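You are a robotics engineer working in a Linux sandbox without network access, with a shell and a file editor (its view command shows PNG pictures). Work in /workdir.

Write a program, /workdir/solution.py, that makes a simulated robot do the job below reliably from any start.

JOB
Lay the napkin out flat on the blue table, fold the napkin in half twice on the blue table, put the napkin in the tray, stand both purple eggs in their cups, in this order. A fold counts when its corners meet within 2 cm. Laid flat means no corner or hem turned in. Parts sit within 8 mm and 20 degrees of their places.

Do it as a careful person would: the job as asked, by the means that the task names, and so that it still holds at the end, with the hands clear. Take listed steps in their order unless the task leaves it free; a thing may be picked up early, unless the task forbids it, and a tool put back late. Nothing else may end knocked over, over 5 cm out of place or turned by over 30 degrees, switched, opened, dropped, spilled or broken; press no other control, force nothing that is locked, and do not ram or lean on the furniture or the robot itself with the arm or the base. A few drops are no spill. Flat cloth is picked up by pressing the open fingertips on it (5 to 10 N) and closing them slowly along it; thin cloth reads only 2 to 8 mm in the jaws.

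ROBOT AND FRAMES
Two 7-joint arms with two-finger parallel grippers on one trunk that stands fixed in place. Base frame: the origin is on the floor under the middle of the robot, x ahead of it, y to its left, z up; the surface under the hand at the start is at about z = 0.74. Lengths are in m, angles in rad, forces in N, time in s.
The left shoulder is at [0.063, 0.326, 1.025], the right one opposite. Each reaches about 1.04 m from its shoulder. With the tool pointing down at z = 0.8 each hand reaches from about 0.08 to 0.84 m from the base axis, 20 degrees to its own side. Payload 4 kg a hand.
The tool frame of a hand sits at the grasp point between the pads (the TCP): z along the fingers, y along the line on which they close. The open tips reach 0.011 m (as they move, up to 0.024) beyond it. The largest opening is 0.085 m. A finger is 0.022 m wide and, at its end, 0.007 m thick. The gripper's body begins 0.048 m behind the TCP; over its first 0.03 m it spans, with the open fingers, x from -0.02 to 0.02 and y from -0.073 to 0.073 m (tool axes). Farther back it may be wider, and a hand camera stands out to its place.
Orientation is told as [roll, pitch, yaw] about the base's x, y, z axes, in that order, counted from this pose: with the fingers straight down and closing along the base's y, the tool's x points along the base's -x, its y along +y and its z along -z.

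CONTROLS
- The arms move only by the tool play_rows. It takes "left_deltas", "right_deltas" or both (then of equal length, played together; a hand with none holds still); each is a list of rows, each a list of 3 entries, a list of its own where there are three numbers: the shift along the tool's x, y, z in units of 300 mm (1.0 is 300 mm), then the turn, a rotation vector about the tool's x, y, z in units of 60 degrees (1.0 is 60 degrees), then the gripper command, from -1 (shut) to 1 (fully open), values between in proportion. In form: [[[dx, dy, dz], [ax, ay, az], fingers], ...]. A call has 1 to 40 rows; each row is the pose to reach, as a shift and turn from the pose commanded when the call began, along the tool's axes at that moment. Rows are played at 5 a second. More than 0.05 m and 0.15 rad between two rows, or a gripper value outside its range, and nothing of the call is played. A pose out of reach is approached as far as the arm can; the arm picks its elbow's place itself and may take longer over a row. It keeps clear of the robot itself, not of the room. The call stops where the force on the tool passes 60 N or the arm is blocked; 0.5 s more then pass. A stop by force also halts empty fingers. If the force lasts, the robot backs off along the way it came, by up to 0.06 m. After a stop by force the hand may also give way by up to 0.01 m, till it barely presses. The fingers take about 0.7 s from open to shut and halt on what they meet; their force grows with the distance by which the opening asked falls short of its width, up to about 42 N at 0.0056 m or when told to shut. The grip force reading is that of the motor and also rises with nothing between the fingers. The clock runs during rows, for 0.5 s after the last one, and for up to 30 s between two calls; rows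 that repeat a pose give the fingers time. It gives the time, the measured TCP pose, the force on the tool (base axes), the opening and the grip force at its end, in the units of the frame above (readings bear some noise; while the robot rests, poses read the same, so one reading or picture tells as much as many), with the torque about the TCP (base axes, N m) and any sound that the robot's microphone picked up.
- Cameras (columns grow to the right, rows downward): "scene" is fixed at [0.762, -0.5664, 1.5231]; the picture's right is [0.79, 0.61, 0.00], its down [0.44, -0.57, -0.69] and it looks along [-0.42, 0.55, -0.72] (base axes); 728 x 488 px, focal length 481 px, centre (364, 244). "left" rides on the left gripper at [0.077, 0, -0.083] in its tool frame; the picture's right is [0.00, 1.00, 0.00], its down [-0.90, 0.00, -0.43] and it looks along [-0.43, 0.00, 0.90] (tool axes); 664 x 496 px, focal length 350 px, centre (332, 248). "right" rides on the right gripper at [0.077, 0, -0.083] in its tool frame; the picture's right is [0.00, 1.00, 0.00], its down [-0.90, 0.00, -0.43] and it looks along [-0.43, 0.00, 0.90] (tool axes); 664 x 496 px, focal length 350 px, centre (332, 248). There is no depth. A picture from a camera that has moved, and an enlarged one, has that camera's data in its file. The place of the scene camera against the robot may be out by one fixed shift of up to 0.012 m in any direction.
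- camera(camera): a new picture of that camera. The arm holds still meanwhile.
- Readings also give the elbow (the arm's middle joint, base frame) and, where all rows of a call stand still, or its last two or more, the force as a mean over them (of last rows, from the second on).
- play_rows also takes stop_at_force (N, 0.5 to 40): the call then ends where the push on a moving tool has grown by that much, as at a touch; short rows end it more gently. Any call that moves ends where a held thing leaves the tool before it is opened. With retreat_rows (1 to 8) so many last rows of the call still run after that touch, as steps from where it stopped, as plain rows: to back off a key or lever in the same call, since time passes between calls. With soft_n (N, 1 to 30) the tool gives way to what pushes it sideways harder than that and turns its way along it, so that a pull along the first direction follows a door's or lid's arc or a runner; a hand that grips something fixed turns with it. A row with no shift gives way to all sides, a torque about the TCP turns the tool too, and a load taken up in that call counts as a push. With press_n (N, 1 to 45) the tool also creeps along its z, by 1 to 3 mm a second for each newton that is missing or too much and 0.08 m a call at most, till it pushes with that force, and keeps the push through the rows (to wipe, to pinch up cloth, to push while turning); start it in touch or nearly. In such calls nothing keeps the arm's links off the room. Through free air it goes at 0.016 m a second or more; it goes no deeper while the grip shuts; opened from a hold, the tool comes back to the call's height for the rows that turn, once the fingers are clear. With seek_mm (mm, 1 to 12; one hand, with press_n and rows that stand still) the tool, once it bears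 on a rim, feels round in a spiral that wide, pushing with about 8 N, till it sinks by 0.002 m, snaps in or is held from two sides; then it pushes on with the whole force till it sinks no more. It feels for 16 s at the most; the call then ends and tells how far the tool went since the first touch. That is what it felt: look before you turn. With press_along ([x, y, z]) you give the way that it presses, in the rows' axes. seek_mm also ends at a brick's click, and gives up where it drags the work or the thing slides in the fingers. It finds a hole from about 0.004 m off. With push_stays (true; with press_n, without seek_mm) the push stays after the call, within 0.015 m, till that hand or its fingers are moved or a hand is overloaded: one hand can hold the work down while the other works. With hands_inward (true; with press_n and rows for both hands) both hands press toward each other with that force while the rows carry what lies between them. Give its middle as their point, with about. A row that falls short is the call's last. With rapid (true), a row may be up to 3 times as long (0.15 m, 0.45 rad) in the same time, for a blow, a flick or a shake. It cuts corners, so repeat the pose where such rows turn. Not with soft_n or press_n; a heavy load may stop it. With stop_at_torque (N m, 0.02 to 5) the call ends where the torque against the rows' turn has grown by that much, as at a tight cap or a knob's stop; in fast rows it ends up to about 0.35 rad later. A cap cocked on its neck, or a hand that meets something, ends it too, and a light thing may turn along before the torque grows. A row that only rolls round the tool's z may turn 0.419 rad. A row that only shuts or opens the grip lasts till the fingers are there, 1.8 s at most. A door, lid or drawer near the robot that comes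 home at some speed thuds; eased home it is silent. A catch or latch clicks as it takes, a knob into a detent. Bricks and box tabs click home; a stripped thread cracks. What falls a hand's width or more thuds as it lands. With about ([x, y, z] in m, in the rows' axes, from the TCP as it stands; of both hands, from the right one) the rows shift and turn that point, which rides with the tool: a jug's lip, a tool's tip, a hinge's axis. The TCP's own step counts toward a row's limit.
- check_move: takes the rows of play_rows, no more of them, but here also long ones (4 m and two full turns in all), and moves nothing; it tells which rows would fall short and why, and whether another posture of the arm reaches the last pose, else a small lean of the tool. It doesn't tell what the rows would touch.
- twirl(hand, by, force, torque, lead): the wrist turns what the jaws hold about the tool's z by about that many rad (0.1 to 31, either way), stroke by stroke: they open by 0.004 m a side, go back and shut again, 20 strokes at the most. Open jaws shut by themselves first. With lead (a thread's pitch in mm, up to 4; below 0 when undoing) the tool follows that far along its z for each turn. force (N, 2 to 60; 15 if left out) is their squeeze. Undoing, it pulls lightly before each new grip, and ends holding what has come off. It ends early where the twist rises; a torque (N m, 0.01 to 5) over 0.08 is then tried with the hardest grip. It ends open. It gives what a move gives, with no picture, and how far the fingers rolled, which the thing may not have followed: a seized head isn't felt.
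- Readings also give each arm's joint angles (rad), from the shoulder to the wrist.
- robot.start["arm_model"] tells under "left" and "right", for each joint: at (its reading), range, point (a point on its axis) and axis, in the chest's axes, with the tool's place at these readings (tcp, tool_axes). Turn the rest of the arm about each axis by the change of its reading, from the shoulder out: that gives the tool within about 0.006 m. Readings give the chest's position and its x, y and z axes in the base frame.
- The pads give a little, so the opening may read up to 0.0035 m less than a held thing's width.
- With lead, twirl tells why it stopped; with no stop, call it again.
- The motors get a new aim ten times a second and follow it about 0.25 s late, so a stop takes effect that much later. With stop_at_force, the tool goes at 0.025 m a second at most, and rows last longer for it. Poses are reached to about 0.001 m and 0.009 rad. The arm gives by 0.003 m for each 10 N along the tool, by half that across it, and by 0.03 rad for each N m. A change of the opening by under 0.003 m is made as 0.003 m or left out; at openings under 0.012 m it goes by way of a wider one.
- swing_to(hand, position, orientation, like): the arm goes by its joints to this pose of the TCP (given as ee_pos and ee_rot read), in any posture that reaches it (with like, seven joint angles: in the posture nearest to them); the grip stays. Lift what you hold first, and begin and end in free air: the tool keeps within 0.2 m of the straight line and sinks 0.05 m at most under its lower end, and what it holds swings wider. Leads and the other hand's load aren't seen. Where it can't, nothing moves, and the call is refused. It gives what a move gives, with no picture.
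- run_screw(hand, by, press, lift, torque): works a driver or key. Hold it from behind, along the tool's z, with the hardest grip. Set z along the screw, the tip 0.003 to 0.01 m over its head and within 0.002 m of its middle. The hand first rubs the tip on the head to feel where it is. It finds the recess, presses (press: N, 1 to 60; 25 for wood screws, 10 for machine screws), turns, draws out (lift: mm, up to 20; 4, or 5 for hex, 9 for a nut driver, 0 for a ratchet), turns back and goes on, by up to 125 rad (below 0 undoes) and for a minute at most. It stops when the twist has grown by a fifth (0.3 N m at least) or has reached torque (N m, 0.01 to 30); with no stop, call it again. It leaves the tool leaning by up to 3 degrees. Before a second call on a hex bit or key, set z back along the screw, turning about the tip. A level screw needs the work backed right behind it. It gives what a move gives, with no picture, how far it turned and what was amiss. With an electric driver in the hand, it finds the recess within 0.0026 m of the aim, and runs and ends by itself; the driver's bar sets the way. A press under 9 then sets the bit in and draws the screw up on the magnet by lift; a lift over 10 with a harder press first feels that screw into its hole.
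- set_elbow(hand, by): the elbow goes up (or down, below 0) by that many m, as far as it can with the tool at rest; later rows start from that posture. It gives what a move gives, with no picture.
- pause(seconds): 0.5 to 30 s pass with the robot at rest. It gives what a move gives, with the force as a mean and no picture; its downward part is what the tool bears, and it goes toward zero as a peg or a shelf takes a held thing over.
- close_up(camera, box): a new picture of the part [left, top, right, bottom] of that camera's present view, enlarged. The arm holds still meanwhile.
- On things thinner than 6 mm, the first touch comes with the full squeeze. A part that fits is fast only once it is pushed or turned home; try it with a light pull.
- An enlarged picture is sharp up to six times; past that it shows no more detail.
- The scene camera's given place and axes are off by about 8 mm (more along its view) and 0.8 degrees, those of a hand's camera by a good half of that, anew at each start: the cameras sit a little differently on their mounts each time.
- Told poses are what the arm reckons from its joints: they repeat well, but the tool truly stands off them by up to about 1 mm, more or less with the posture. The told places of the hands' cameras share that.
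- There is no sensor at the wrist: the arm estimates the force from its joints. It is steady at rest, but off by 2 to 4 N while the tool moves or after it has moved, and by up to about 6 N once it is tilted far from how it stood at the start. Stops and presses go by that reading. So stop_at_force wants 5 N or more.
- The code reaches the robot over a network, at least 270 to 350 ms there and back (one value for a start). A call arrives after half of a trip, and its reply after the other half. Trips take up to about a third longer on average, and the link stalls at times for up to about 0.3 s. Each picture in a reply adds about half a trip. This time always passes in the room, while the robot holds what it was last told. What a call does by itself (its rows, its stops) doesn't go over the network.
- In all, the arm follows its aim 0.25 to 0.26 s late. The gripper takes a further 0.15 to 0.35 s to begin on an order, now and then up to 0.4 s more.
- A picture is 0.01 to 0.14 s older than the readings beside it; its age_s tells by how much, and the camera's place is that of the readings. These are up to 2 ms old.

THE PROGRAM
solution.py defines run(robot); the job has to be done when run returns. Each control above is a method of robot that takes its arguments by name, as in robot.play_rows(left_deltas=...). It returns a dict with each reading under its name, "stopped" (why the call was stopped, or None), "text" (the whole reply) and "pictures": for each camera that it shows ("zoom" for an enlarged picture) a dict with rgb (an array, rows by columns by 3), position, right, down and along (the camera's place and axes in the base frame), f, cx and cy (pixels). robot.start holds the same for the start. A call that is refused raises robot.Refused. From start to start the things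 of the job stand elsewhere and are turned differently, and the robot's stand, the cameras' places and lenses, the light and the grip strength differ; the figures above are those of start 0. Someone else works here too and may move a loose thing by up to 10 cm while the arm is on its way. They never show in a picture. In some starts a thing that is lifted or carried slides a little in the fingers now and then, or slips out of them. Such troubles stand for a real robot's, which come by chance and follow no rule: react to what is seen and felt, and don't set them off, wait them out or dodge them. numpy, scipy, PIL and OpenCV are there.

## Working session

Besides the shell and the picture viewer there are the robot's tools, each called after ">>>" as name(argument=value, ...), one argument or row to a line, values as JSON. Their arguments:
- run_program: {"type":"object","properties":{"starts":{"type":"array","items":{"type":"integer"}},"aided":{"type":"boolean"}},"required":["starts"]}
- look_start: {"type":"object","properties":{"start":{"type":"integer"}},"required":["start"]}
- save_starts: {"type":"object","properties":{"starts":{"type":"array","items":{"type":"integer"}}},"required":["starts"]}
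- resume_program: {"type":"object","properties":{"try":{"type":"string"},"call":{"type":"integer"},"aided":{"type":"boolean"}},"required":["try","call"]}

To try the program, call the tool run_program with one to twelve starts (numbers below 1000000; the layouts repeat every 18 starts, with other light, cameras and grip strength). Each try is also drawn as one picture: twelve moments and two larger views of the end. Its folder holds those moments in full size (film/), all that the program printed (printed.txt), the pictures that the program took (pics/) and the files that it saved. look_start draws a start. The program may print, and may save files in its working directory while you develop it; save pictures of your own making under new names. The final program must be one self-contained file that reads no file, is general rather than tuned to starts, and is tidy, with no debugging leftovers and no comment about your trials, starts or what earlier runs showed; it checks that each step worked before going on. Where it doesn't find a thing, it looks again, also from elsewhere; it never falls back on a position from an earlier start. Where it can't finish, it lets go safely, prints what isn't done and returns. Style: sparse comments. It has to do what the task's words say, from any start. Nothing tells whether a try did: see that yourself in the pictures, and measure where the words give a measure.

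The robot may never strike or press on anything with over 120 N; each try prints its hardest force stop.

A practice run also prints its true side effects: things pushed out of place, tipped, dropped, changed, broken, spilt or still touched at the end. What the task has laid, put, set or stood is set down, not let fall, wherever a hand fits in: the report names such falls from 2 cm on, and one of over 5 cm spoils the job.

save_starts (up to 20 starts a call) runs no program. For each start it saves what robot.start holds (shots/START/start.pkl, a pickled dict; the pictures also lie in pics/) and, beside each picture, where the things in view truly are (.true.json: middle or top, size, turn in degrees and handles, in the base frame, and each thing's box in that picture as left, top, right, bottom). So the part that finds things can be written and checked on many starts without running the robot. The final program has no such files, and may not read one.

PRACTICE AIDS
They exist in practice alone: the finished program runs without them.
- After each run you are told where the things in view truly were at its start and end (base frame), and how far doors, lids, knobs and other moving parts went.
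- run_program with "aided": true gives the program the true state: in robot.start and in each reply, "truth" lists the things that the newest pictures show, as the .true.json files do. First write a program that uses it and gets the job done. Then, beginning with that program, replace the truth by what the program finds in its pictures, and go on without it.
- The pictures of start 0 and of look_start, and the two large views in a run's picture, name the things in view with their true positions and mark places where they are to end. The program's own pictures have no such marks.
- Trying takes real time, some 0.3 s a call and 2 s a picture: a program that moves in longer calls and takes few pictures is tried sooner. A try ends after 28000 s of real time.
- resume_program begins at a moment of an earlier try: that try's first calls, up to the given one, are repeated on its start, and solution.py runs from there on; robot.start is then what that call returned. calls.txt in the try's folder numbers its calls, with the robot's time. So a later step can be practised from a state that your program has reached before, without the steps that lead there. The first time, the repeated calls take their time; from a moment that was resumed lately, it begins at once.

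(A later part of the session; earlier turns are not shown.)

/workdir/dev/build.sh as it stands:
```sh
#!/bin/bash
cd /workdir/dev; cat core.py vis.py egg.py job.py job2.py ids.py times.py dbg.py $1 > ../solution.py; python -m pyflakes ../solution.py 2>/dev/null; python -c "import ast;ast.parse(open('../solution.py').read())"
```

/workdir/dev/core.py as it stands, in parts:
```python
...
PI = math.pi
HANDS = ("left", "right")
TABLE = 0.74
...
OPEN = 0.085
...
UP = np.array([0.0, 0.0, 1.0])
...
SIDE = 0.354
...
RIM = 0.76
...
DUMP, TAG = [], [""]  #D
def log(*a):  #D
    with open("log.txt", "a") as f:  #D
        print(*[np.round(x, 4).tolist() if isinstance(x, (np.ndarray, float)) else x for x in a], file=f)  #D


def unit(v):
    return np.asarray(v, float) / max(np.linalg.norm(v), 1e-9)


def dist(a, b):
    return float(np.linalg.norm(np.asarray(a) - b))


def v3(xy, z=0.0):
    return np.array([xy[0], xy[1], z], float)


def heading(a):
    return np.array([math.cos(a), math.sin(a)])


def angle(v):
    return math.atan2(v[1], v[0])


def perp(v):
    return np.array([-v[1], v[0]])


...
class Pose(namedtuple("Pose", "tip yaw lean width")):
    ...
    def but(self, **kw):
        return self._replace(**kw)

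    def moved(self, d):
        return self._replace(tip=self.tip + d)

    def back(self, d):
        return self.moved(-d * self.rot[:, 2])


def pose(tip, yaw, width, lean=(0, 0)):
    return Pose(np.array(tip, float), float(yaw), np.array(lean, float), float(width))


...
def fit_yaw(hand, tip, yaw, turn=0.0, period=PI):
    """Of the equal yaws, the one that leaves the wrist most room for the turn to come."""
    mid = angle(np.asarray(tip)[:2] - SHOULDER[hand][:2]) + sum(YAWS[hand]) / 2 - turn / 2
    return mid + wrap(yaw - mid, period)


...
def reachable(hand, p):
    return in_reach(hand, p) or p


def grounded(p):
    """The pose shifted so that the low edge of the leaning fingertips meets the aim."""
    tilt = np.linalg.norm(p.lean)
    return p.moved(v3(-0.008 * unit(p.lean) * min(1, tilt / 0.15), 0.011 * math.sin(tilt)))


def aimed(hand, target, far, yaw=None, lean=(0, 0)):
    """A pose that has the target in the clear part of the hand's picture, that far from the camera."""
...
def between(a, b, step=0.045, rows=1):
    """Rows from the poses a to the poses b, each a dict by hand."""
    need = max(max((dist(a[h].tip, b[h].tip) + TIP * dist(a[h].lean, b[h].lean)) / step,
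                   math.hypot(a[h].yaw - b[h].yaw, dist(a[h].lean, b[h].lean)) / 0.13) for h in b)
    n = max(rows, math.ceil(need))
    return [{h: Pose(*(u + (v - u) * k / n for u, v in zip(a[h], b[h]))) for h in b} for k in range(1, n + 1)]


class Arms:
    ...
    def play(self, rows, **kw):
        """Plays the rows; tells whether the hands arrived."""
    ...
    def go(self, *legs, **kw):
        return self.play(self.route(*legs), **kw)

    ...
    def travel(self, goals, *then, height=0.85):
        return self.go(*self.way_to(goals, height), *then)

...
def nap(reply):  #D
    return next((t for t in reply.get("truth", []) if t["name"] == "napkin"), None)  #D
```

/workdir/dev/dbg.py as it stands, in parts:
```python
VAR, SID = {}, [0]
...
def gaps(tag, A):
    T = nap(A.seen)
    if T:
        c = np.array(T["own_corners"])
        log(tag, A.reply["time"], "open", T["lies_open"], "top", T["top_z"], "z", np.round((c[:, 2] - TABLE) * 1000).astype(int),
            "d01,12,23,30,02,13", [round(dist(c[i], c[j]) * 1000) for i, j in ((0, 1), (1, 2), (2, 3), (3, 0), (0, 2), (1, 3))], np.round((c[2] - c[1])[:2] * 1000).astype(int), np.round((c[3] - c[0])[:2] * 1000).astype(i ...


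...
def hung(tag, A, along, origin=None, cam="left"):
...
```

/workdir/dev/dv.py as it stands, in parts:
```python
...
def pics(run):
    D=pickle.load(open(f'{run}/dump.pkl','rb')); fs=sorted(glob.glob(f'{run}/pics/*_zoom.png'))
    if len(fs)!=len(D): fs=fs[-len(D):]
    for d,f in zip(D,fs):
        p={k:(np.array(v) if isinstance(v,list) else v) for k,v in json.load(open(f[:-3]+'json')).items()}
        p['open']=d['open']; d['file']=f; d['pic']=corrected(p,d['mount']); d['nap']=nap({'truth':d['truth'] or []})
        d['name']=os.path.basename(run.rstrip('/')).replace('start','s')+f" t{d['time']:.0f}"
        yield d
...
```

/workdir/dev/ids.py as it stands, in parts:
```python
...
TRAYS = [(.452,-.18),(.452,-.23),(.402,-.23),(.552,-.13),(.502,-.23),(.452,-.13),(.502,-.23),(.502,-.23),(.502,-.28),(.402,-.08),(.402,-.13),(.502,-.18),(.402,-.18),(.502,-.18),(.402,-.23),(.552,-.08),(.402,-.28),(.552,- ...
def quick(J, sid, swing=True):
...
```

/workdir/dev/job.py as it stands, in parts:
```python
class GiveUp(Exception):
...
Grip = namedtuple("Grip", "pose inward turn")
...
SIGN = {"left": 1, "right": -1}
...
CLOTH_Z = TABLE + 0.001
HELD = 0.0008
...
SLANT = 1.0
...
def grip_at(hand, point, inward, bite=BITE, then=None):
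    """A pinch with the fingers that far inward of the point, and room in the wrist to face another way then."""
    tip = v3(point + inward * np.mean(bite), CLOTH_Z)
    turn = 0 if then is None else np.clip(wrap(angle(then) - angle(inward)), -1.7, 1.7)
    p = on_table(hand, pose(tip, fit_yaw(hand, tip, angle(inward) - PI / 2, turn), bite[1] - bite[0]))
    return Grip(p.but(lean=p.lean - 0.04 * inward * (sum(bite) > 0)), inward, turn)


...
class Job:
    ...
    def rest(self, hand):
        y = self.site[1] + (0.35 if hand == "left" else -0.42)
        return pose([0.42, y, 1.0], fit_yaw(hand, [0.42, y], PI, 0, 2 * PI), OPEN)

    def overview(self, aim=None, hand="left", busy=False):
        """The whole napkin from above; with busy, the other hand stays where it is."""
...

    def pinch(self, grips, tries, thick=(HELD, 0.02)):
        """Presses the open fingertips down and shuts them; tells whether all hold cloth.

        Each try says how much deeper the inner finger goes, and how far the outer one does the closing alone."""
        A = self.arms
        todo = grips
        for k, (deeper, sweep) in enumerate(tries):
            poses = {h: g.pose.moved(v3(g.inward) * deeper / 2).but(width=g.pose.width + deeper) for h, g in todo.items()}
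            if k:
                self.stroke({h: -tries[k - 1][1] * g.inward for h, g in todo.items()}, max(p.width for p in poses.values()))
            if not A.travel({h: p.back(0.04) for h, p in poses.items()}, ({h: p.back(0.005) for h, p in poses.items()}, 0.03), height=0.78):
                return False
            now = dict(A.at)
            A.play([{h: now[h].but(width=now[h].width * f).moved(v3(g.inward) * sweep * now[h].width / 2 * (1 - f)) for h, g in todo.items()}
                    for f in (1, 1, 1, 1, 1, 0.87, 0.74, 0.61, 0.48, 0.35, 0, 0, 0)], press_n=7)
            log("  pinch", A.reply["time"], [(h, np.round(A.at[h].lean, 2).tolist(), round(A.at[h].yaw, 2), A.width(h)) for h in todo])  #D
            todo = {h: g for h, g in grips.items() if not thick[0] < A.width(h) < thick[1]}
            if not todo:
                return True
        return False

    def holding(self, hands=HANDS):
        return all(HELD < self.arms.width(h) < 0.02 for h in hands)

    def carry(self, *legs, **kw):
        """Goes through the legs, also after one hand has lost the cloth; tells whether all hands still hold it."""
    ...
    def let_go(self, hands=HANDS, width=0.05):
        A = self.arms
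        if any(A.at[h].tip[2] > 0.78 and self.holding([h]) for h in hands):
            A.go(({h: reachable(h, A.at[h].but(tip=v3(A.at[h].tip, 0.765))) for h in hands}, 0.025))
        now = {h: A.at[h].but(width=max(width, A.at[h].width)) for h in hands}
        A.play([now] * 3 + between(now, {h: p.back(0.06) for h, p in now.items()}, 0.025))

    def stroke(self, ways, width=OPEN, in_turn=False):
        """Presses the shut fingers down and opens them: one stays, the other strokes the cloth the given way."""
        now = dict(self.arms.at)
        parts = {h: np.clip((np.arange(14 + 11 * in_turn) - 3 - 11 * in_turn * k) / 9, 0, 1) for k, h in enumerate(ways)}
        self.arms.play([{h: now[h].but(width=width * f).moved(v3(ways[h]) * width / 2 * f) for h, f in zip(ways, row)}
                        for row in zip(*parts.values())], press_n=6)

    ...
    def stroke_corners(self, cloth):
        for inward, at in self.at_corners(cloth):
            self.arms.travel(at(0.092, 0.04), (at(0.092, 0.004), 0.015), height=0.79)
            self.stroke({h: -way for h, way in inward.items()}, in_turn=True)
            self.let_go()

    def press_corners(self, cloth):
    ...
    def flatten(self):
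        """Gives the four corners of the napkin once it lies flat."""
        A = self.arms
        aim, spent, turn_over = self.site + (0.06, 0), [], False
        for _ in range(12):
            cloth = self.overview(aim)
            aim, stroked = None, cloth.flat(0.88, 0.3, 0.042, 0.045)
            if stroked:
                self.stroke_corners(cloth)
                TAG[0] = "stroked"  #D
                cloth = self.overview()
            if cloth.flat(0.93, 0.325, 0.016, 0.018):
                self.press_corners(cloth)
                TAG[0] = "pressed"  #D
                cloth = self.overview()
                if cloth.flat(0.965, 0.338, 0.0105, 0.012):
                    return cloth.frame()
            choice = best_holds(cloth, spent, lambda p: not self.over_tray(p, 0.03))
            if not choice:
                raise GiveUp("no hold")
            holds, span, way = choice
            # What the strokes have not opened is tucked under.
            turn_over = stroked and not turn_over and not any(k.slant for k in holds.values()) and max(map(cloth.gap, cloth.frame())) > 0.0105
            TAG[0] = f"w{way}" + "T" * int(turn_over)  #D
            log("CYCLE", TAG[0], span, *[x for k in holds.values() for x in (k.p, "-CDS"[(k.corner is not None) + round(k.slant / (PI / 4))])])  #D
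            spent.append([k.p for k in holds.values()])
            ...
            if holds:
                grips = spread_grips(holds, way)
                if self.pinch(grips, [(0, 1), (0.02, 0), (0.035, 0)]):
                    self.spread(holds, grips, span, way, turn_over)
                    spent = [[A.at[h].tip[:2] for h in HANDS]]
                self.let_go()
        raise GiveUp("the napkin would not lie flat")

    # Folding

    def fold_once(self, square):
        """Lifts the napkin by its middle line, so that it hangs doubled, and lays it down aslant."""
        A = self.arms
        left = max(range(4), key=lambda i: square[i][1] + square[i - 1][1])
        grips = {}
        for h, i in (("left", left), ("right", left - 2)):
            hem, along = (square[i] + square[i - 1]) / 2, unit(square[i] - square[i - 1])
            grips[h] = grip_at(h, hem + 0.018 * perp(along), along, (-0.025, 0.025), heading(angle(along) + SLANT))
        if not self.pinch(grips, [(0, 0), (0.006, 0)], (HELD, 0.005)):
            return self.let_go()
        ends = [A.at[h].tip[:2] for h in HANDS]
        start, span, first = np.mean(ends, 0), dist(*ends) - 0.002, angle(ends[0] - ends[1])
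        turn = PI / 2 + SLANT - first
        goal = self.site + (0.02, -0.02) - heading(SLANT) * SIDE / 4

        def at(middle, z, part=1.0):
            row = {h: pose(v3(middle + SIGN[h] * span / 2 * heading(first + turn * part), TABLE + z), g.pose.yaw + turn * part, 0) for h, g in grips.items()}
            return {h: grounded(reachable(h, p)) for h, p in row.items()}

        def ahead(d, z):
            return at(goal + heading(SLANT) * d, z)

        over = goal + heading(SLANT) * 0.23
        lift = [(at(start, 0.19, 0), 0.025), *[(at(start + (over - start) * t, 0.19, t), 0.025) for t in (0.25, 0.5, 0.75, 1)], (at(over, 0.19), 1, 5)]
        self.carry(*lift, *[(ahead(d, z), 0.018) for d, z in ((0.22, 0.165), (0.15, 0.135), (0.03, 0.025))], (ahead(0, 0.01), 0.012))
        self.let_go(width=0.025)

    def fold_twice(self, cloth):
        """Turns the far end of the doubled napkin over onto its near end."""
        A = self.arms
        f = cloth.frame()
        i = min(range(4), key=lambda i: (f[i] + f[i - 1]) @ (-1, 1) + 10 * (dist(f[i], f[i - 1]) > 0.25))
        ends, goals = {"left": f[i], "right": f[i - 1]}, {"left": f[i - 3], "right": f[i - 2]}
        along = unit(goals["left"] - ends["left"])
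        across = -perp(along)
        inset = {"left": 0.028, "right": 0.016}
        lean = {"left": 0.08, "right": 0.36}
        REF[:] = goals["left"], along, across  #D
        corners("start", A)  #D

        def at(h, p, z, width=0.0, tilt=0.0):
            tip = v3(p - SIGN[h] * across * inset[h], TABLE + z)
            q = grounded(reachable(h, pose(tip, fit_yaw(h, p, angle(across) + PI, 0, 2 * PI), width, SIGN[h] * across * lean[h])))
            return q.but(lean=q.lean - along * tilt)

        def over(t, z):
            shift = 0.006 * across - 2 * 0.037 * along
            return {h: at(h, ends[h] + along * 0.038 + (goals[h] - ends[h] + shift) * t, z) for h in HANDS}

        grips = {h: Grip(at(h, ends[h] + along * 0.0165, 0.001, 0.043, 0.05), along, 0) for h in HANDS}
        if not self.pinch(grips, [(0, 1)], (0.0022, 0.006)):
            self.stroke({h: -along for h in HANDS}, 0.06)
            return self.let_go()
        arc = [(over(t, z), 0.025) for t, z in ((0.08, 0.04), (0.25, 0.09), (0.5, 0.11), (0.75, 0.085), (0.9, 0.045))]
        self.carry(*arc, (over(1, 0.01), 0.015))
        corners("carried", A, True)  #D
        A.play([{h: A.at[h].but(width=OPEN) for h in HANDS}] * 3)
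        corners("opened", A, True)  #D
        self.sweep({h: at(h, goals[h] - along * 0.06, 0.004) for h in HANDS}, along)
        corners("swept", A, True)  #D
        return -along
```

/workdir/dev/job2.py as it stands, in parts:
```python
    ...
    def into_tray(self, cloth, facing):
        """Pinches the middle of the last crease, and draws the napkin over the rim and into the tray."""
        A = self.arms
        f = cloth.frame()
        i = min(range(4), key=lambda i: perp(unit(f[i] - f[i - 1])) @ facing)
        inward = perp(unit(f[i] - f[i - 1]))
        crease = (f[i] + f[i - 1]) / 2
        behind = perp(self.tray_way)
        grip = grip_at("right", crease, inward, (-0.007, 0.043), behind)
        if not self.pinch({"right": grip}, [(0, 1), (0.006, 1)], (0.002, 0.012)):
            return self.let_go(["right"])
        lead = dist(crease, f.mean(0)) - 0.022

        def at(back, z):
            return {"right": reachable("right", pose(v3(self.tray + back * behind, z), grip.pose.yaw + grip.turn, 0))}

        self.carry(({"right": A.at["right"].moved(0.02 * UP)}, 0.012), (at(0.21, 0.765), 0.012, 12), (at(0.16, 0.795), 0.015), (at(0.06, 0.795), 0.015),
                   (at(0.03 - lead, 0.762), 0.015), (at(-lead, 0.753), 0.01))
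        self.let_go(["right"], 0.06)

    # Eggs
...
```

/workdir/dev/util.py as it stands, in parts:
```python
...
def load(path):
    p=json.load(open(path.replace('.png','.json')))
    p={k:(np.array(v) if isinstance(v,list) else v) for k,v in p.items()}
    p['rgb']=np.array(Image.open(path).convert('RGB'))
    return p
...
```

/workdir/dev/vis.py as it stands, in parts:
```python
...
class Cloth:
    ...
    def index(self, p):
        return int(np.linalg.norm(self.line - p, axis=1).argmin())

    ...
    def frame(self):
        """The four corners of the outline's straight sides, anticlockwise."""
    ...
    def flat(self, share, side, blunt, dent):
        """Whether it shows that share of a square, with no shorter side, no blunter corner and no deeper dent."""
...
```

View /workdir/w/m.png

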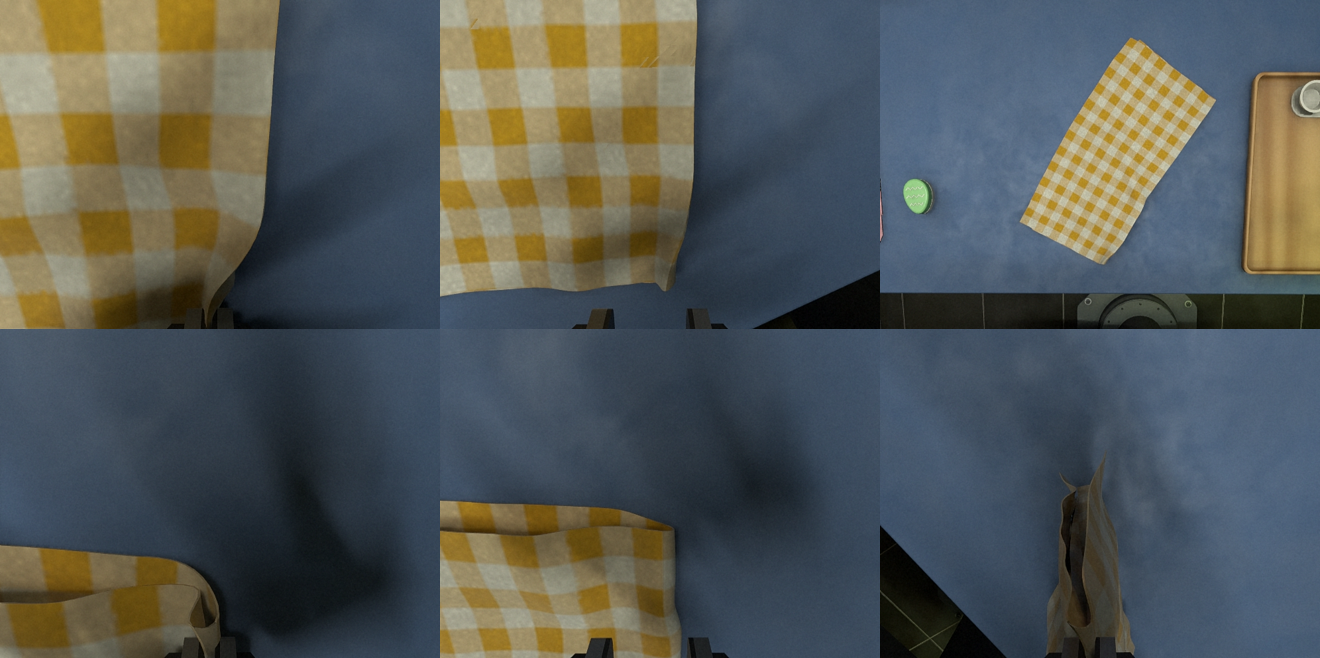

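```bash
cd /workdir; python - <<'E'
from PIL import Image
import glob,sys
sys.path.insert(0,'dev')
from dv import *
R=sorted(glob.glob('runs/04[89]*')+glob.glob('runs/05[01]*'))
W=Image.new('RGB',(330*4,400*2))
for i,r in enumerate(R):
    H=[d for d in pics(r) if d['tag']=='hangs']
    for j,d in enumerate(H[:2]):
        im=Image.open(d['file']).convert('RGB'); W.paste(im.crop((167,96,497,496)),(i*330,j*400))
W.save('w/m.png')
E
```

```text
(no output)
```

View /workdir/w/m.png

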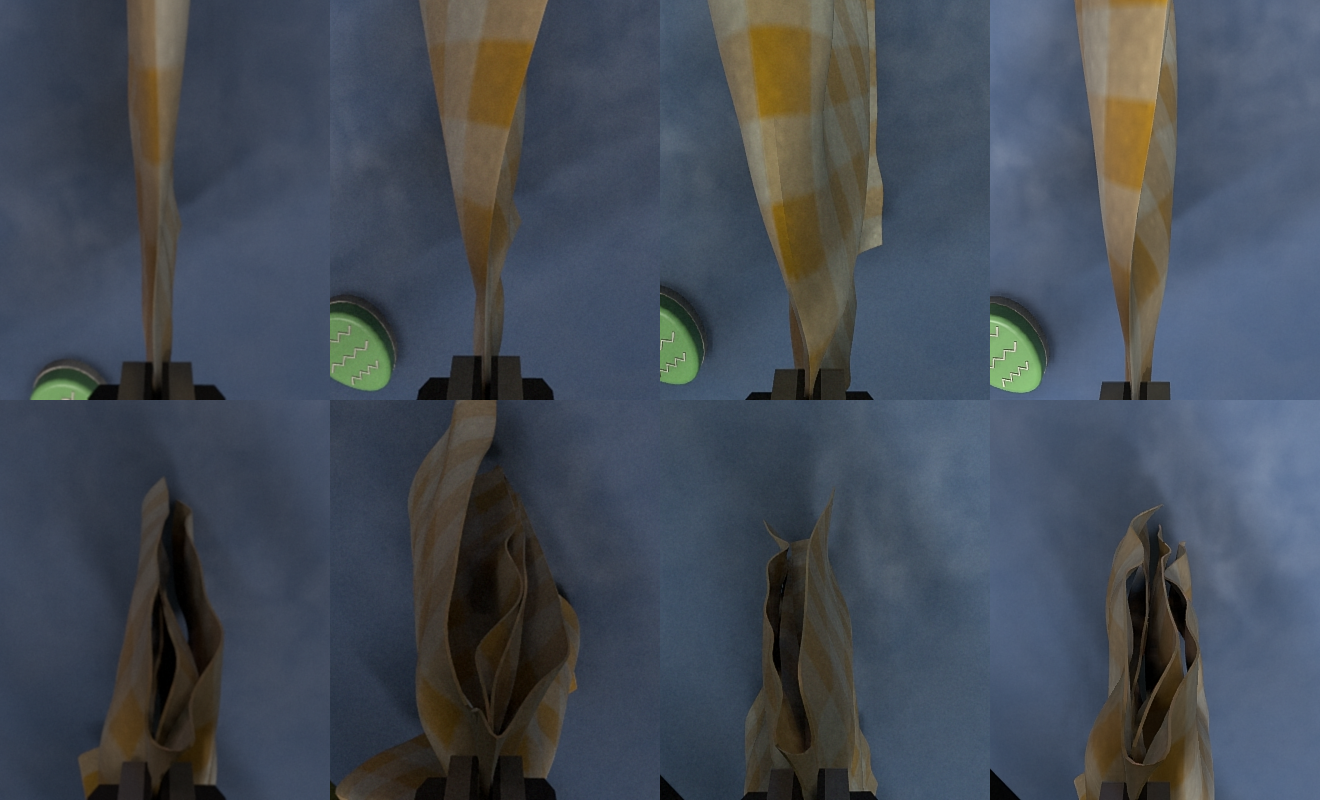

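```bash
cd /workdir/dev; diff job_045.py job.py | head -90; cat > chain.py <<'E'
import numpy as np
def sim(rows, L=0.165, n=12, drag=0.0, lag=(0.1,0.075), damp=0.5):
    """rows (s,z) at 5 Hz; hanging chain; returns tilt of the last 3 cm at first contact, time, hem speed"""
    dt=0.001; l=L/n; rows=np.array(rows,float)
    x=np.array([[rows[0,0],rows[0,1]-i*l] for i in range(n+1)]); v=x*0
    a=rows[0].copy(); b=a.copy(); out=[]
    for k in range(int((len(rows)*0.2+0.6)/dt)):
        t=k*dt; aim=np.array([np.interp(t/0.2,np.arange(len(rows)),rows[:,j]) for j in (0,1)])
        a+=(aim-a)*dt/lag[0]; b+=(a-b)*dt/lag[1]
        tan=np.gradient(x,axis=0); tan/=np.linalg.norm(tan,axis=1,keepdims=True); nrm=tan[:,::-1]*[1,-1]
        vn=(v*nrm).sum(1,keepdims=True)
        v+=dt*(np.array([0,-9.81])-drag*vn*abs(vn)*nrm-damp*v)
        p=x+v*dt; p[0]=b
        for it in range(12):
            for s in (0,1):
                i=np.arange(s,n,2); d=p[i+1]-p[i]; e=d*(1-l/np.linalg.norm(d,axis=1,keepdims=True))
                w=np.where(i==0,0,0.5)[:,None]; p[i]+=w*e; p[i+1]-=(1-w)*e
        v=(p-x)/dt; x=p
        d=x[-3]-x[-1]; tilt=np.degrees(np.arctan2(d[0],d[1]))
        if x[-1,1]<0: return round(tilt),round(t,2),round(v[-1,0],2),round(b[0],3),round(b[1],3)
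if __name__=='__main__':
  for name,rows in dict(
    slow=[(0,.19),(.01,.165),(.027,.158),(.044,.15),(.06,.143),(.08,.135)],
    n1=[(0,.175),(.048,.168),(.088,.14),(.125,.11),(.16,.08)],
    n2=[(0,.175),(-.04,.175),(-.04,.175),(.008,.168),(.048,.14),(.085,.11),(.12,.08)],
    n3=[(0,.175),(-.048,.175),(0,.175),(.042,.15),(.08,.12),(.12,.09)],
    n4=[(0,.175),(-.048,.175),(-.096,.175),(-.05,.165),(-.01,.137),(.03,.11)],
    r1=[(0,.18),(.10,.175),(.19,.12),(.24,.05),(.26,.02)],
    r2=[(0,.175),(.10,.15),(.19,.09),(.24,.04),(.26,.02)],
    r3=[(0,.175),(.14,.14),(.22,.06),(.25,.02)],
    r4=[(0,.175),(-.1,.175),(.04,.15),(.13,.07),(.16,.02)],
    r5=[(0,.175),(-.07,.175),(-.14,.175),(-.02,.155),(.07,.08),(.11,.02)],
    r6=[(0,.175),(-.07,.175),(-.14,.175),(-.04,.15),(.05,.09),(.10,.03)],
    ).items(): print(name,[sim(rows,drag=d) for d in (0,3,8)])
E
python chain.py
```

```text
80c80
<     if cloth.whole and cloth.area > 0.8 * SIDE ** 2:
---
>     if cloth.area > 0.8 * SIDE ** 2:
153c153
<         self.site = np.array([max(self.edge + 0.04, 0.31) + SIDE / 2, self.tray[1] + 0.37])
---
>         self.site = np.array([max(self.edge + 0.04, 0.31) + SIDE / 2, self.tray[1] + 0.38])
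162c162
<         return find_cloth(plan, ~self.over_tray(plan.grid, 0.02) & (x > self.edge + 0.005) & (y < self.tray[1] + 0.735), near)
---
>         return find_cloth(plan, ~self.over_tray(plan.grid, 0.016) & (x > self.edge + 0.005) & (y < self.tray[1] + 0.735), near)
225,226c225,226
<                 break
<         return self.holding(grips)
---
>                 return True
>         return False
253c253
<     def stroke(self, ways, width=OPEN):
---
>     def stroke(self, ways, width=OPEN, in_turn=False):
256,257c256,267
<         self.arms.play([{h: now[h].but(width=width * f).moved(v3(way) * width / 2 * f) for h, way in ways.items()}
<                         for f in [0] * 4 + list(np.linspace(0.15, 1, 9)) + [1]], press_n=6)
---
>         parts = {h: np.clip((np.arange(14 + 11 * in_turn) - 3 - 11 * in_turn * k) / 9, 0, 1) for k, h in enumerate(ways)}
>         self.arms.play([{h: now[h].but(width=width * f).moved(v3(ways[h]) * width / 2 * f) for h, f in zip(ways, row)}
>                         for row in zip(*parts.values())], press_n=6)
> 
>     def sweep(self, starts, way):
>         """Sets the fingers down shut at the starts and sweeps from there, with the moving finger a little raised."""
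>         A = self.arms
>         starts = {h: p.but(lean=p.lean - 0.03 * way) for h, p in starts.items()}
>         A.go(({h: A.at[h].but(tip=v3(A.at[h].tip, TABLE + 0.045)) for h in starts}, 0.02),
>              ({h: p.moved(0.04 * UP) for h, p in starts.items()}, 0.02, 5), (starts, 0.015))
>         self.stroke({h: way for h in starts})
>         self.let_go()
261c271
<     def spread(self, holds, grips, span, way):
---
>     def spread(self, holds, grips, span, way, turn_over):
264c274,275
<         end = self.site[0] + way * (SIDE / 2 - BITE[1])
---
>         forward = -way if turn_over else way
>         end = self.site[0] + forward * (SIDE / 2 - BITE[1])
267c278
<             row = {h: pose([end - way * back, self.site[1] + SIGN[h] * span / 2, z], g.pose.yaw + g.turn, 0) for h, g in grips.items()}
---
>             row = {h: pose([end - forward * back, self.site[1] + SIGN[h] * span / 2, z], g.pose.yaw + g.turn, 0) for h, g in grips.items()}
276c287,290
<         if held:
---
>         if held and turn_over:
>             A.play([{h: A.at[h].but(width=OPEN) for h in HANDS}] * 3)
>             self.sweep(at(0.03, TABLE + 0.004), np.array([forward, 0]))
>         elif held:
278c292
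<         log("  laid", A.reply["time"], way, span, held)  #D
---
>         log("  laid", A.reply["time"], way, span, held, turn_over)  #D
280,282c294,295
<     def smooth_corners(self, cloth, stroke=True):
<         """Strokes each corner outward and pats it down."""
<         A = self.arms
---
>     def at_corners(self, cloth):
>         """For each pair of opposite corners, the ways inward and a function for poses on them."""
285c298
<         for pair in ((first, first + 1), (first - 1, first - 2)):
---
>         for pair in ((first, first + 2), (first - 1, first + 1)):
287a301,302
>             yield inward, lambda within, z: {h: on_table(h, pose(v3(p + inward[h] * within, TABLE + z), fit_yaw(h, p, angle(inward[h]) + PI / 2), 0))
>                                              for h, p in corners.items()}
289,300c304,315
<             def at(within, z, width=0):
<                 return {h: on_table(h, pose(v3(p + inward[h] * within, TABLE + z), fit_yaw(h, p, angle(inward[h]) + PI / 2), width))
<                         for h, p in corners.items()}
< 
<             if stroke:
<                 A.travel(at(0.092, 0.03), (at(0.092, 0.004), 0.015), height=0.79)
<                 self.stroke({h: -inward[h] for h in HANDS})
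<                 A.go({h: A.at[h].back(0.04) for h in HANDS})
<             else:
<                 A.travel(at(0.065, 0.03), (at(0.045, 0.007), 0.012), (at(0.016, 0.004), 0.008), height=0.79)
<                 A.play([dict(A.at)] * 5, press_n=6)
<                 A.go({h: A.at[h].back(0.05) for h in HANDS})
---
slow [(2, 0.43, np.float64(0.09), np.float64(0.016), np.float64(0.165)), (2, 0.43, np.float64(0.09), np.float64(0.016), np.float64(0.165)), (2, 0.43, np.float64(0.09), np.float64(0.016), np.float64(0.165))]
n1 [(14, 0.37, np.float64(0.34), np.float64(0.048), np.float64(0.163)), (14, 0.37, np.float64(0.32), np.float64(0.048), np.float64(0.163)), (13, 0.37, np.float64(0.29), np.float64(0.048), np.float64(0.163))]
n2 [(17, 0.78, np.float64(0.56), np.float64(0.009), np.float64(0.162)), (17, 0.78, np.float64(0.49), np.float64(0.009), np.float64(0.162)), (16, 0.78, np.float64(0.41), np.float64(0.01), np.float64(0.162))]
n3 [(10, 0.66, np.float64(0.57), np.float64(0.019), np.float64(0.161)), (11, 0.66, np.float64(0.51), np.float64(0.02), np.float64(0.161)), (13, 0.67, np.float64(0.43), np.float64(0.02), np.float64(0.161))]
n4 [(26, 0.81, np.float64(0.68), np.float64(-0.042), np.float64(0.157)), (26, 0.81, np.float64(0.56), np.float64(-0.042), np.float64(0.157)), (26, 0.81, np.float64(0.44), np.float64(-0.042), np.float64(0.157))]
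r1 [(22, 0.4, np.float64(0.77), np.float64(0.114), np.float64(0.158)), (22, 0.41, np.float64(0.66), np.float64(0.116), np.float64(0.157)), (22, 0.42, np.float64(0.53), np.float64(0.122), np.float64(0.154))]
r2 [(37, 0.32, np.float64(0.4), np.float64(0.078), np.float64(0.152)), (35, 0.32, np.float64(0.37), np.float64(0.078), np.float64(0.152)), (32, 0.32, np.float64(0.33), np.float64(0.078), np.float64(0.152))]
r3 [(54, 0.33, np.float64(0.6), np.float64(0.111), np.float64(0.14)), (49, 0.33, np.float64(0.53), np.float64(0.11), np.float64(0.14)), (44, 0.33, np.float64(0.45), np.float64(0.11), np.float64(0.14))]
r4 [(63, 0.63, np.float64(0.94), np.float64(0.065), np.float64(0.118)), (60, 0.63, np.float64(0.8), np.float64(0.062), np.float64(0.12)), (57, 0.62, np.float64(0.64), np.float64(0.059), np.float64(0.122))]
r5 [(59, 0.81, np.float64(1.08), np.float64(-0.002), np.float64(0.13)), (55, 0.81, np.float64(0.87), np.float64(-0.002), np.float64(0.13)), (51, 0.81, np.float64(0.67), np.float64(-0.002), np.float64(0.13))]
r6 [(54, 0.81, np.float64(0.99), np.float64(-0.023), np.float64(0.133)), (51, 0.8, np.float64(0.8), np.float64(-0.023), np.float64(0.134)), (49, 0.8, np.float64(0.6), np.float64(-0.024), np.float64(0.134))]
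```

```bash
cd /workdir/dev; cp job.py job_047.py; python - <<'E'
s=open('job.py').read()
def rep(a,b):
    global s
    assert s.count(a)==1,a
    s=s.replace(a,b)
rep('''            A.play([{h: now[h].but(width=now[h].width * f).moved(v3(g.inward) * sweep * now[h].width / 2 * (1 - f)) for h, g in todo.items()}
                    for f in (1, 1, 1, 1, 1, 0.87, 0.74, 0.61, 0.48, 0.35, 0, 0, 0)], press_n=7)
''','''            wide = max(p.width for p in poses.values())
            parts = [1] * 4 + list(np.linspace(1, 0.015 / wide, round(wide / step) - 1)) + [0] * 3
            A.play([{h: now[h].but(width=now[h].width * f).moved(v3(g.inward) * sweep * now[h].width / 2 * (1 - f)) for h, g in todo.items()}
                    for f in parts], press_n=press)
''')
rep("def pinch(self, grips, tries, thick=(HELD, 0.02)):","def pinch(self, grips, tries, thick=(HELD, 0.02), step=0.006, press=7):")
rep("def stroke(self, ways, width=OPEN, in_turn=False):","def stroke(self, ways, width=OPEN):")
rep('''        parts = {h: np.clip((np.arange(14 + 11 * in_turn) - 3 - 11 * in_turn * k) / 9, 0, 1) for k, h in enumerate(ways)}
        self.arms.play([{h: now[h].but(width=width * f).moved(v3(ways[h]) * width / 2 * f) for h, f in zip(ways, row)}
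                        for row in zip(*parts.values())], press_n=6)
''','''        self.arms.play([{h: now[h].but(width=width * f).moved(v3(way) * width / 2 * f) for h, way in ways.items()}
                        for f in [0] * 4 + list(np.linspace(0.15, 1, 9)) + [1]], press_n=6)
''')
rep('"""For each pair of opposite corners,','"""For the near and for the far pair of corners,')
rep("for pair in ((first, first + 2), (first - 1, first + 1)):","for pair in ((first, first + 1), (first - 1, first - 2)):")
rep('''            self.stroke({h: -way for h, way in inward.items()}, in_turn=True)
            self.let_go()
''','''            self.stroke({h: -way for h, way in inward.items()})
            self.arms.go({h: self.arms.at[h].back(0.045) for h in HANDS})
''')
rep('''            aim, stroked = None, cloth.flat(0.88, 0.3, 0.042, 0.045)
''','''            aim, stroked = None, cloth.flat(0.88, 0.3, 0.042, 0.045) and not cloth.flat(0.965, 0.338, 0.008, 0.008)
''')
rep('''            choice = best_holds''','''            if A.reply["time"] > VAR.get("limit", 1e9):  #D
                raise GiveUp("time")  #D
            choice = best_holds''')
i=s.index("    # Folding")
s=s[:i]+'''    # Folding

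    def fold(self, grips, turn, trail, thick):
        """Lifts the napkin by its middle line, so that it hangs doubled, turns it and lays it down with the hems trailing."""
        A = self.arms
        along = grips["right"].inward  #D
        hung("start", A, along, np.mean([g.pose.tip[:2] for g in grips.values()], 0))  #D
        if not self.pinch(grips, [(0, 0), (0, 0)], thick, press=VAR.get("press", 7)):
            self.let_go()
            return False
        hung("pinched", A, along)  #D
        held = dict(A.at)
        start, pleat = np.mean([p.tip[:2] for p in held.values()], 0), grips["left"].pose.width / 2
        goal, high = self.site + (0.02, -0.02) - trail * (SIDE / 4 - pleat), 0.2 - pleat

        def at(middle, z, part=1.0):
            spin = Rot.from_rotvec(UP * turn * part)
            return {h: reachable(h, p.but(tip=spin.apply(p.tip - v3(start, TABLE)) * (0.993, 0.993, 1) + v3(middle, TABLE + z), yaw=p.yaw + turn * part,
                                          lean=spin.apply(v3(p.lean))[:2] * (turn == 0))) for h, p in held.items()}

        over = goal + trail * 0.25
        if self.carry((at(start, high + 0.015, 0), 0.025), *[(at(start + (over - start) * t, high + 0.015, t), 0.025) for t in (0.25, 0.5, 0.75, 1)],
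                      (at(over, high), 1, 2), (at(over, high), 1, 6)):
            hung("hangs", A, trail)  #D
            # A brisk start makes the hems land trailing, so that they cannot tuck under.
            A.play([at(goal + trail * d, z) for d, z in ((0.15, high - 0.025), (0.07, high - 0.085), (0.035, 0.045), (0.02, 0.025), (0, 0.01))], rapid=True)
            hung("laid", A, trail)  #D
        if A.stopped() or not self.holding():
            self.let_go()
            return False
        now = {h: A.at[h].but(width=0.03) for h in HANDS}
        A.play([now] * 4 + between(now, {h: p.moved(v3(-trail * (pleat + 0.015))) for h, p in now.items()}, 0.015))
        self.let_go()
        hung("free", A, trail)  #D
        return True

    def fold_once(self, square):
        left = max(range(4), key=lambda i: square[i][1] + square[i - 1][1])
        grips = {}
        for h, i in (("left", left), ("right", left - 2)):
            hem, along = (square[i] + square[i - 1]) / 2, unit(square[i] - square[i - 1])
            grips[h] = grip_at(h, hem + 0.018 * perp(along), along, (-0.025, 0.025), heading(angle(along) + SLANT))
        turn = PI / 2 + SLANT - angle(grips["left"].pose.tip - grips["right"].pose.tip)
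        return self.fold(grips, turn, heading(SLANT), (HELD, 0.005))

    def fold_twice(self, frame):
        left = max((i for i in range(4) if dist(frame[i], frame[i - 1]) > 0.26), key=lambda i: frame[i][1] + frame[i - 1][1])
        grips = {}
        for h, i, inset, lean in (("left", left, 0.028, 0.08), ("right", left - 2, VAR.get("inset", 0.016), 0.27)):
            along = unit(frame[i] - frame[i - 1])
            tip = v3((frame[i] + frame[i - 1]) / 2 + inset * perp(along), CLOTH_Z)
            p = pose(tip, fit_yaw(h, tip, angle(perp(along) * SIGN[h]), 0, 2 * PI), VAR.get("wide", OPEN), -lean * perp(along))
            grips[h] = Grip(grounded(reachable(h, p)), along, 0)
        return along if self.fold(grips, 0, -along, (HELD, 0.02)) else None
'''
s=s.replace("if A.stopped() or not self.holding():",'if A.reply["stopped"] or not self.holding():')
open('job.py','w').write(s)
s=open('job2.py').read()
rep('''        if not self.pinch({"right": grip}, [(0, 1), (0.006, 1)], (0.002, 0.012)):
            return self.let_go(["right"])
''','''        hung("t.start", A, inward, crease)  #D
        if VAR.get("par"):  #D
            g = grip_at("right", crease + 0.012 * inward, perp(inward), (-0.035, 0.035), perp(behind))  #D
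            grip = g  #D
        if not self.pinch({"right": grip}, [(0, 1 - VAR.get("par", 0))] * 2, (0.002, 0.02), 0.004):
            return self.let_go(["right"])
        hung("t.pinched", A, inward, crease, "right")  #D
''')
rep('''        lead = dist(crease, f.mean(0)) - 0.022
''','''        lead = dist(crease, f.mean(0)) - (0.012 if VAR.get("par") else 0.036)
''')
rep('''        self.let_go(["right"], 0.06)
''','''        hung("t.laid", A, behind, self.tray, "right")  #D
        if VAR.get("par"):  #D
            A.go({"right": A.at["right"].but(tip=v3(A.at["right"].tip, 0.749))})  #D
            self.stroke({"right": np.zeros(2)}, 0.07)  #D
            return self.let_go(["right"])  #D
        now = {"right": A.at["right"].but(width=0.03)}
        A.play([now] * 4 + between(now, {"right": now["right"].moved(v3(-behind * 0.03))}, 0.015))
        self.let_go(["right"], 0.03)
''')
open('job2.py','w').write(s)
E
cat > m2.py <<'E'


def main(robot):
    J = Job(robot); A = J.arms
    sid = SID[0]
    k = [0, 1, 2, 3, 4, 5, 8, 9, 11, 13, 15, 16].index(sid)
    VAR.update(limit=290, inset=(0.016, 0.03)[k % 2], wide=(OPEN, OPEN, 0.068)[k % 3], par=k // 2 % 2)
    log("VAR", VAR)
    quick(J, sid)
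    if not J.fold_once(J.flatten()):
        return
    TAG[0] = "fold1"
    cloth = J.overview()
    gaps("FOLD1", A)
    facing = J.fold_twice(cloth.frame())
    TAG[0] = "fold2"
    cloth = J.overview()
    gaps("FOLD2", A)
    J.into_tray(cloth, facing)
    TAG[0] = "tray"
    A.travel({"right": aimed("right", v3(J.tray, RIM), 0.62, lean=(-0.25, 0)), "left": J.rest("left")})
    hung("t.free", A, perp(J.tray_way), J.tray, "right")
    gaps("TRAY", A)
    log("PLACE", np.array(nap(A.seen)["centre"][:2]) - TRAYS[SID[0]])
E
./build.sh m2.py; cat mock.py | head -50
```

```text
import pickle, json, sys, os, runpy, numpy as np, math
from scipy.spatial.transform import Rotation as Rot
F=np.diag([-1.,1,-1])
class Robot:
    class Refused(Exception): pass
    def __init__(s,n):
        s.start=pickle.load(open(f'/workdir/shots/{n}/start.pkl','rb'))
        s.truth=sum((json.load(open(f'/workdir/shots/{n}/pics/000_{c}.true.json'))['things'] for c in ('scene','right')),[])
        s.start['truth']=s.truth; s.r=dict(s.start); s.n=0
    def play_rows(s,**k):
        for h in ('left','right'):
            rows=k.get(h+'_deltas')
            if not rows: continue
            assert len(rows)<=40
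            R=Rot.from_euler('xyz',s.r[h+'_ee_rot']).as_matrix()@F; p=np.array(s.r[h+'_ee_pos']); q0,Q0=p,R
            for d,a,g in rows:
                q=p+R@np.array(d)*0.3; Q=R@Rot.from_rotvec(np.array(a)*math.pi/3).as_matrix()
                assert np.linalg.norm(q-q0)<0.05 and Rot.from_matrix(Q0.T@Q).magnitude()<0.15
                q0,Q0=q,Q
            s.r[h+'_ee_pos']=q.tolist(); s.r[h+'_ee_rot']=Rot.from_matrix(Q@F).as_euler('xyz').tolist(); s.r[h+'_gripper_width']=max(0.002,(g+1)/2*0.085)
        s.r['time']+=len(rows or k['left_deltas'])*0.2+0.9
        return dict(s.r)
    def swing_to(s,hand,position,orientation,like=None):
        s.r[hand+'_ee_pos']=position; s.r[hand+'_ee_rot']=orientation; return dict(s.r)
    def camera(s,camera):
        T=[t for t in s.truth if t['name']=='napkin'][0]; s.n+=1
        T.update(own_corners=[[.3,0,.74],[.3,.35,.74],[.65,.35,.74],[.65,0,.74]],lies_open=0.95,centre=[.475,.175,.74])
        return dict(pictures={camera:s.start['pictures'][camera]},truth=s.truth)
    def close_up(s,camera,box): return dict(pictures={'zoom':s.start['pictures'][camera]},truth=s.truth)
os.chdir('/tmp'); open('log.txt','w')
runpy.run_path('/workdir/solution.py')['run'](Robot(int(sys.argv[1])))
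print(open('log.txt').read()[-int(sys.argv[2]):])
```

```bash
cd /workdir/dev; sed -i 's/(SIDE \/ 4 - pleat), 0.2 - pleat/(SIDE \/ 4 - pleat), 0.195 - 0.75 * pleat/; s/(0.15, high - 0.025), (0.07, high - 0.085)/(0.15, high - 0.028), (0.07, high - 0.085)/' job.py; ./build.sh m2.py
cat > mk.py <<'E'
"""kinematic mock: mk.py sid 'code using J, A'"""
import pickle, json, sys, os, runpy, numpy as np, math
from scipy.spatial.transform import Rotation as Rot
F=np.diag([-1.,1,-1])
class Robot:
    class Refused(Exception): pass
    def __init__(s,n):
        s.start=pickle.load(open(f'/workdir/shots/{n}/start.pkl','rb')); s.r=dict(s.start,stopped=None,text='')
    def play_rows(s,rapid=False,**k):
        for h in ('left','right'):
            rows=k.get(h+'_deltas')
            if not rows: continue
            assert len(rows)<=40
            R=Rot.from_euler('xyz',s.r[h+'_ee_rot']).as_matrix()@F; p=np.array(s.r[h+'_ee_pos']); q0,Q0=p,R; n=len(rows)
            for d,a,g in rows:
                q=p+R@np.array(d)*0.3; Q=R@Rot.from_rotvec(np.array(a)*math.pi/3).as_matrix()
                assert np.linalg.norm(q-q0)<0.05*(1+2*rapid) and Rot.from_matrix(Q0.T@Q).magnitude()<0.15*(1+2*rapid)
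                q0,Q0=q,Q
            s.r[h+'_ee_pos']=q.tolist(); s.r[h+'_ee_rot']=Rot.from_matrix(Q@F).as_euler('xyz').tolist(); s.r[h+'_gripper_width']=max(0.003,(g+1)/2*0.085)
        s.r['time']+=n*0.2+0.9
        print(round(s.r['time'],1),n,*[np.round(s.r[h+'_ee_pos']+s.r[h+'_ee_rot']+[s.r[h+'_gripper_width']],3).tolist() for h in ('left','right') if h+'_deltas' in k],*[x for x in k if 'deltas' not in x])
        return dict(s.r)
    def swing_to(s,hand,position,orientation,like=None):
        s.r[hand+'_ee_pos']=position; s.r[hand+'_ee_rot']=orientation; return dict(s.r)
    def close_up(s,camera,box): return dict(pictures={'zoom':s.start['pictures'][camera]})
os.chdir('/tmp'); open('log.txt','w')
G=runpy.run_path('/workdir/solution.py'); G=G['run'].__globals__
sid=int(sys.argv[1]); G['J']=J=G['Job'](Robot(sid)); G['A']=J.arms; G['quick'](J,sid)
exec(sys.argv[2],G)
E
python mk.py 2 "
sq=J.site+np.array([[-1,-1],[1,-1],[1,1],[-1,1]])*SIDE/2
print(J.fold_once(sq))
u,v=heading(SLANT),heading(SLANT+PI/2)
fr=np.array([J.site+a*u*SIDE/4+b*v*SIDE/2 for a,b in ((-1,-1),(1,-1),(1,1),(-1,1))])
fc=J.fold_twice(fr); print(fc)
class C:
  def frame(s): return np.array([J.site+a*u*SIDE/4+b*v*SIDE/4 for a,b in ((-1,-1),(1,-1),(1,1),(-1,1))])
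VAR['par']=1
J.into_tray(C(),fc)
"
```

```text
3.9 15 [0.487, 0.309, 0.77, 0.0, 0.0, 1.571, 0.05] [0.487, -0.009, 0.77, 0.0, 0.0, -1.571, 0.05]
7.6 14 [0.487, 0.309, 0.77, 0.0, 0.0, 1.571, 0.003] [0.487, -0.009, 0.77, 0.0, 0.0, -1.571, 0.003] press_n
14.9 32 [0.475, 0.372, 0.946, 0.0, 0.0, 2.571, 0.003] [0.73, 0.194, 0.942, 0.554, -0.182, -0.623, 0.003]
16.8 5 [0.34, 0.162, 0.78, 0.0, 0.0, 2.571, 0.003] [0.606, -0.009, 0.78, -0.0, 0.0, -0.571, 0.003]
19.1 7 [0.318, 0.128, 0.78, 0.0, 0.0, 2.571, 0.03] [0.584, -0.042, 0.78, -0.0, 0.0, -0.571, 0.03]
21.2 6 [0.318, 0.128, 0.84, 0.0, 0.0, 2.571, 0.05] [0.584, -0.042, 0.84, -0.0, 0.0, -0.571, 0.05]
True
25.1 15 [0.519, 0.199, 0.771, 0.0, -0.08, -2.142, 0.085] [0.448, 0.089, 0.772, 0.0, 0.27, -2.142, 0.085]
30.0 20 [0.519, 0.199, 0.771, 0.0, -0.08, -2.142, 0.003] [0.448, 0.089, 0.772, 0.0, 0.27, -2.142, 0.003] press_n
35.7 24 [0.369, 0.293, 0.934, 0.0, -0.08, -2.142, 0.003] [0.299, 0.184, 0.935, 0.0, 0.27, -2.142, 0.003]
37.6 5 [0.58, 0.158, 0.781, 0.0, -0.08, -2.142, 0.003] [0.509, 0.049, 0.782, 0.0, 0.27, -2.142, 0.003]
40.1 8 [0.628, 0.127, 0.781, 0.0, -0.08, -2.142, 0.03] [0.558, 0.018, 0.782, 0.0, 0.27, -2.142, 0.03]
42.2 6 [0.631, 0.131, 0.841, 0.0, -0.08, -2.142, 0.05] [0.549, 0.004, 0.84, 0.0, 0.27, -2.142, 0.05]
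[ 0.84147098 -0.54030231]
46.1 15 [0.551, 0.109, 0.77, -0.0, 0.0, -0.571, 0.07]
51.8 24 [0.551, 0.109, 0.77, -0.0, 0.0, -0.571, 0.003] press_n
60.7 40 [0.402, -0.292, 0.781, 0.0, 0.0, -1.571, 0.003]
62.0 2 [0.402, -0.307, 0.777, 0.0, 0.0, -1.571, 0.003]
63.1 1 [0.402, -0.307, 0.773, 0.0, 0.0, -1.571, 0.003]
66.8 14 [0.402, -0.307, 0.773, 0.0, 0.0, -1.571, 0.07] press_n
68.9 6 [0.402, -0.307, 0.833, 0.0, 0.0, -1.571, 0.07]
```

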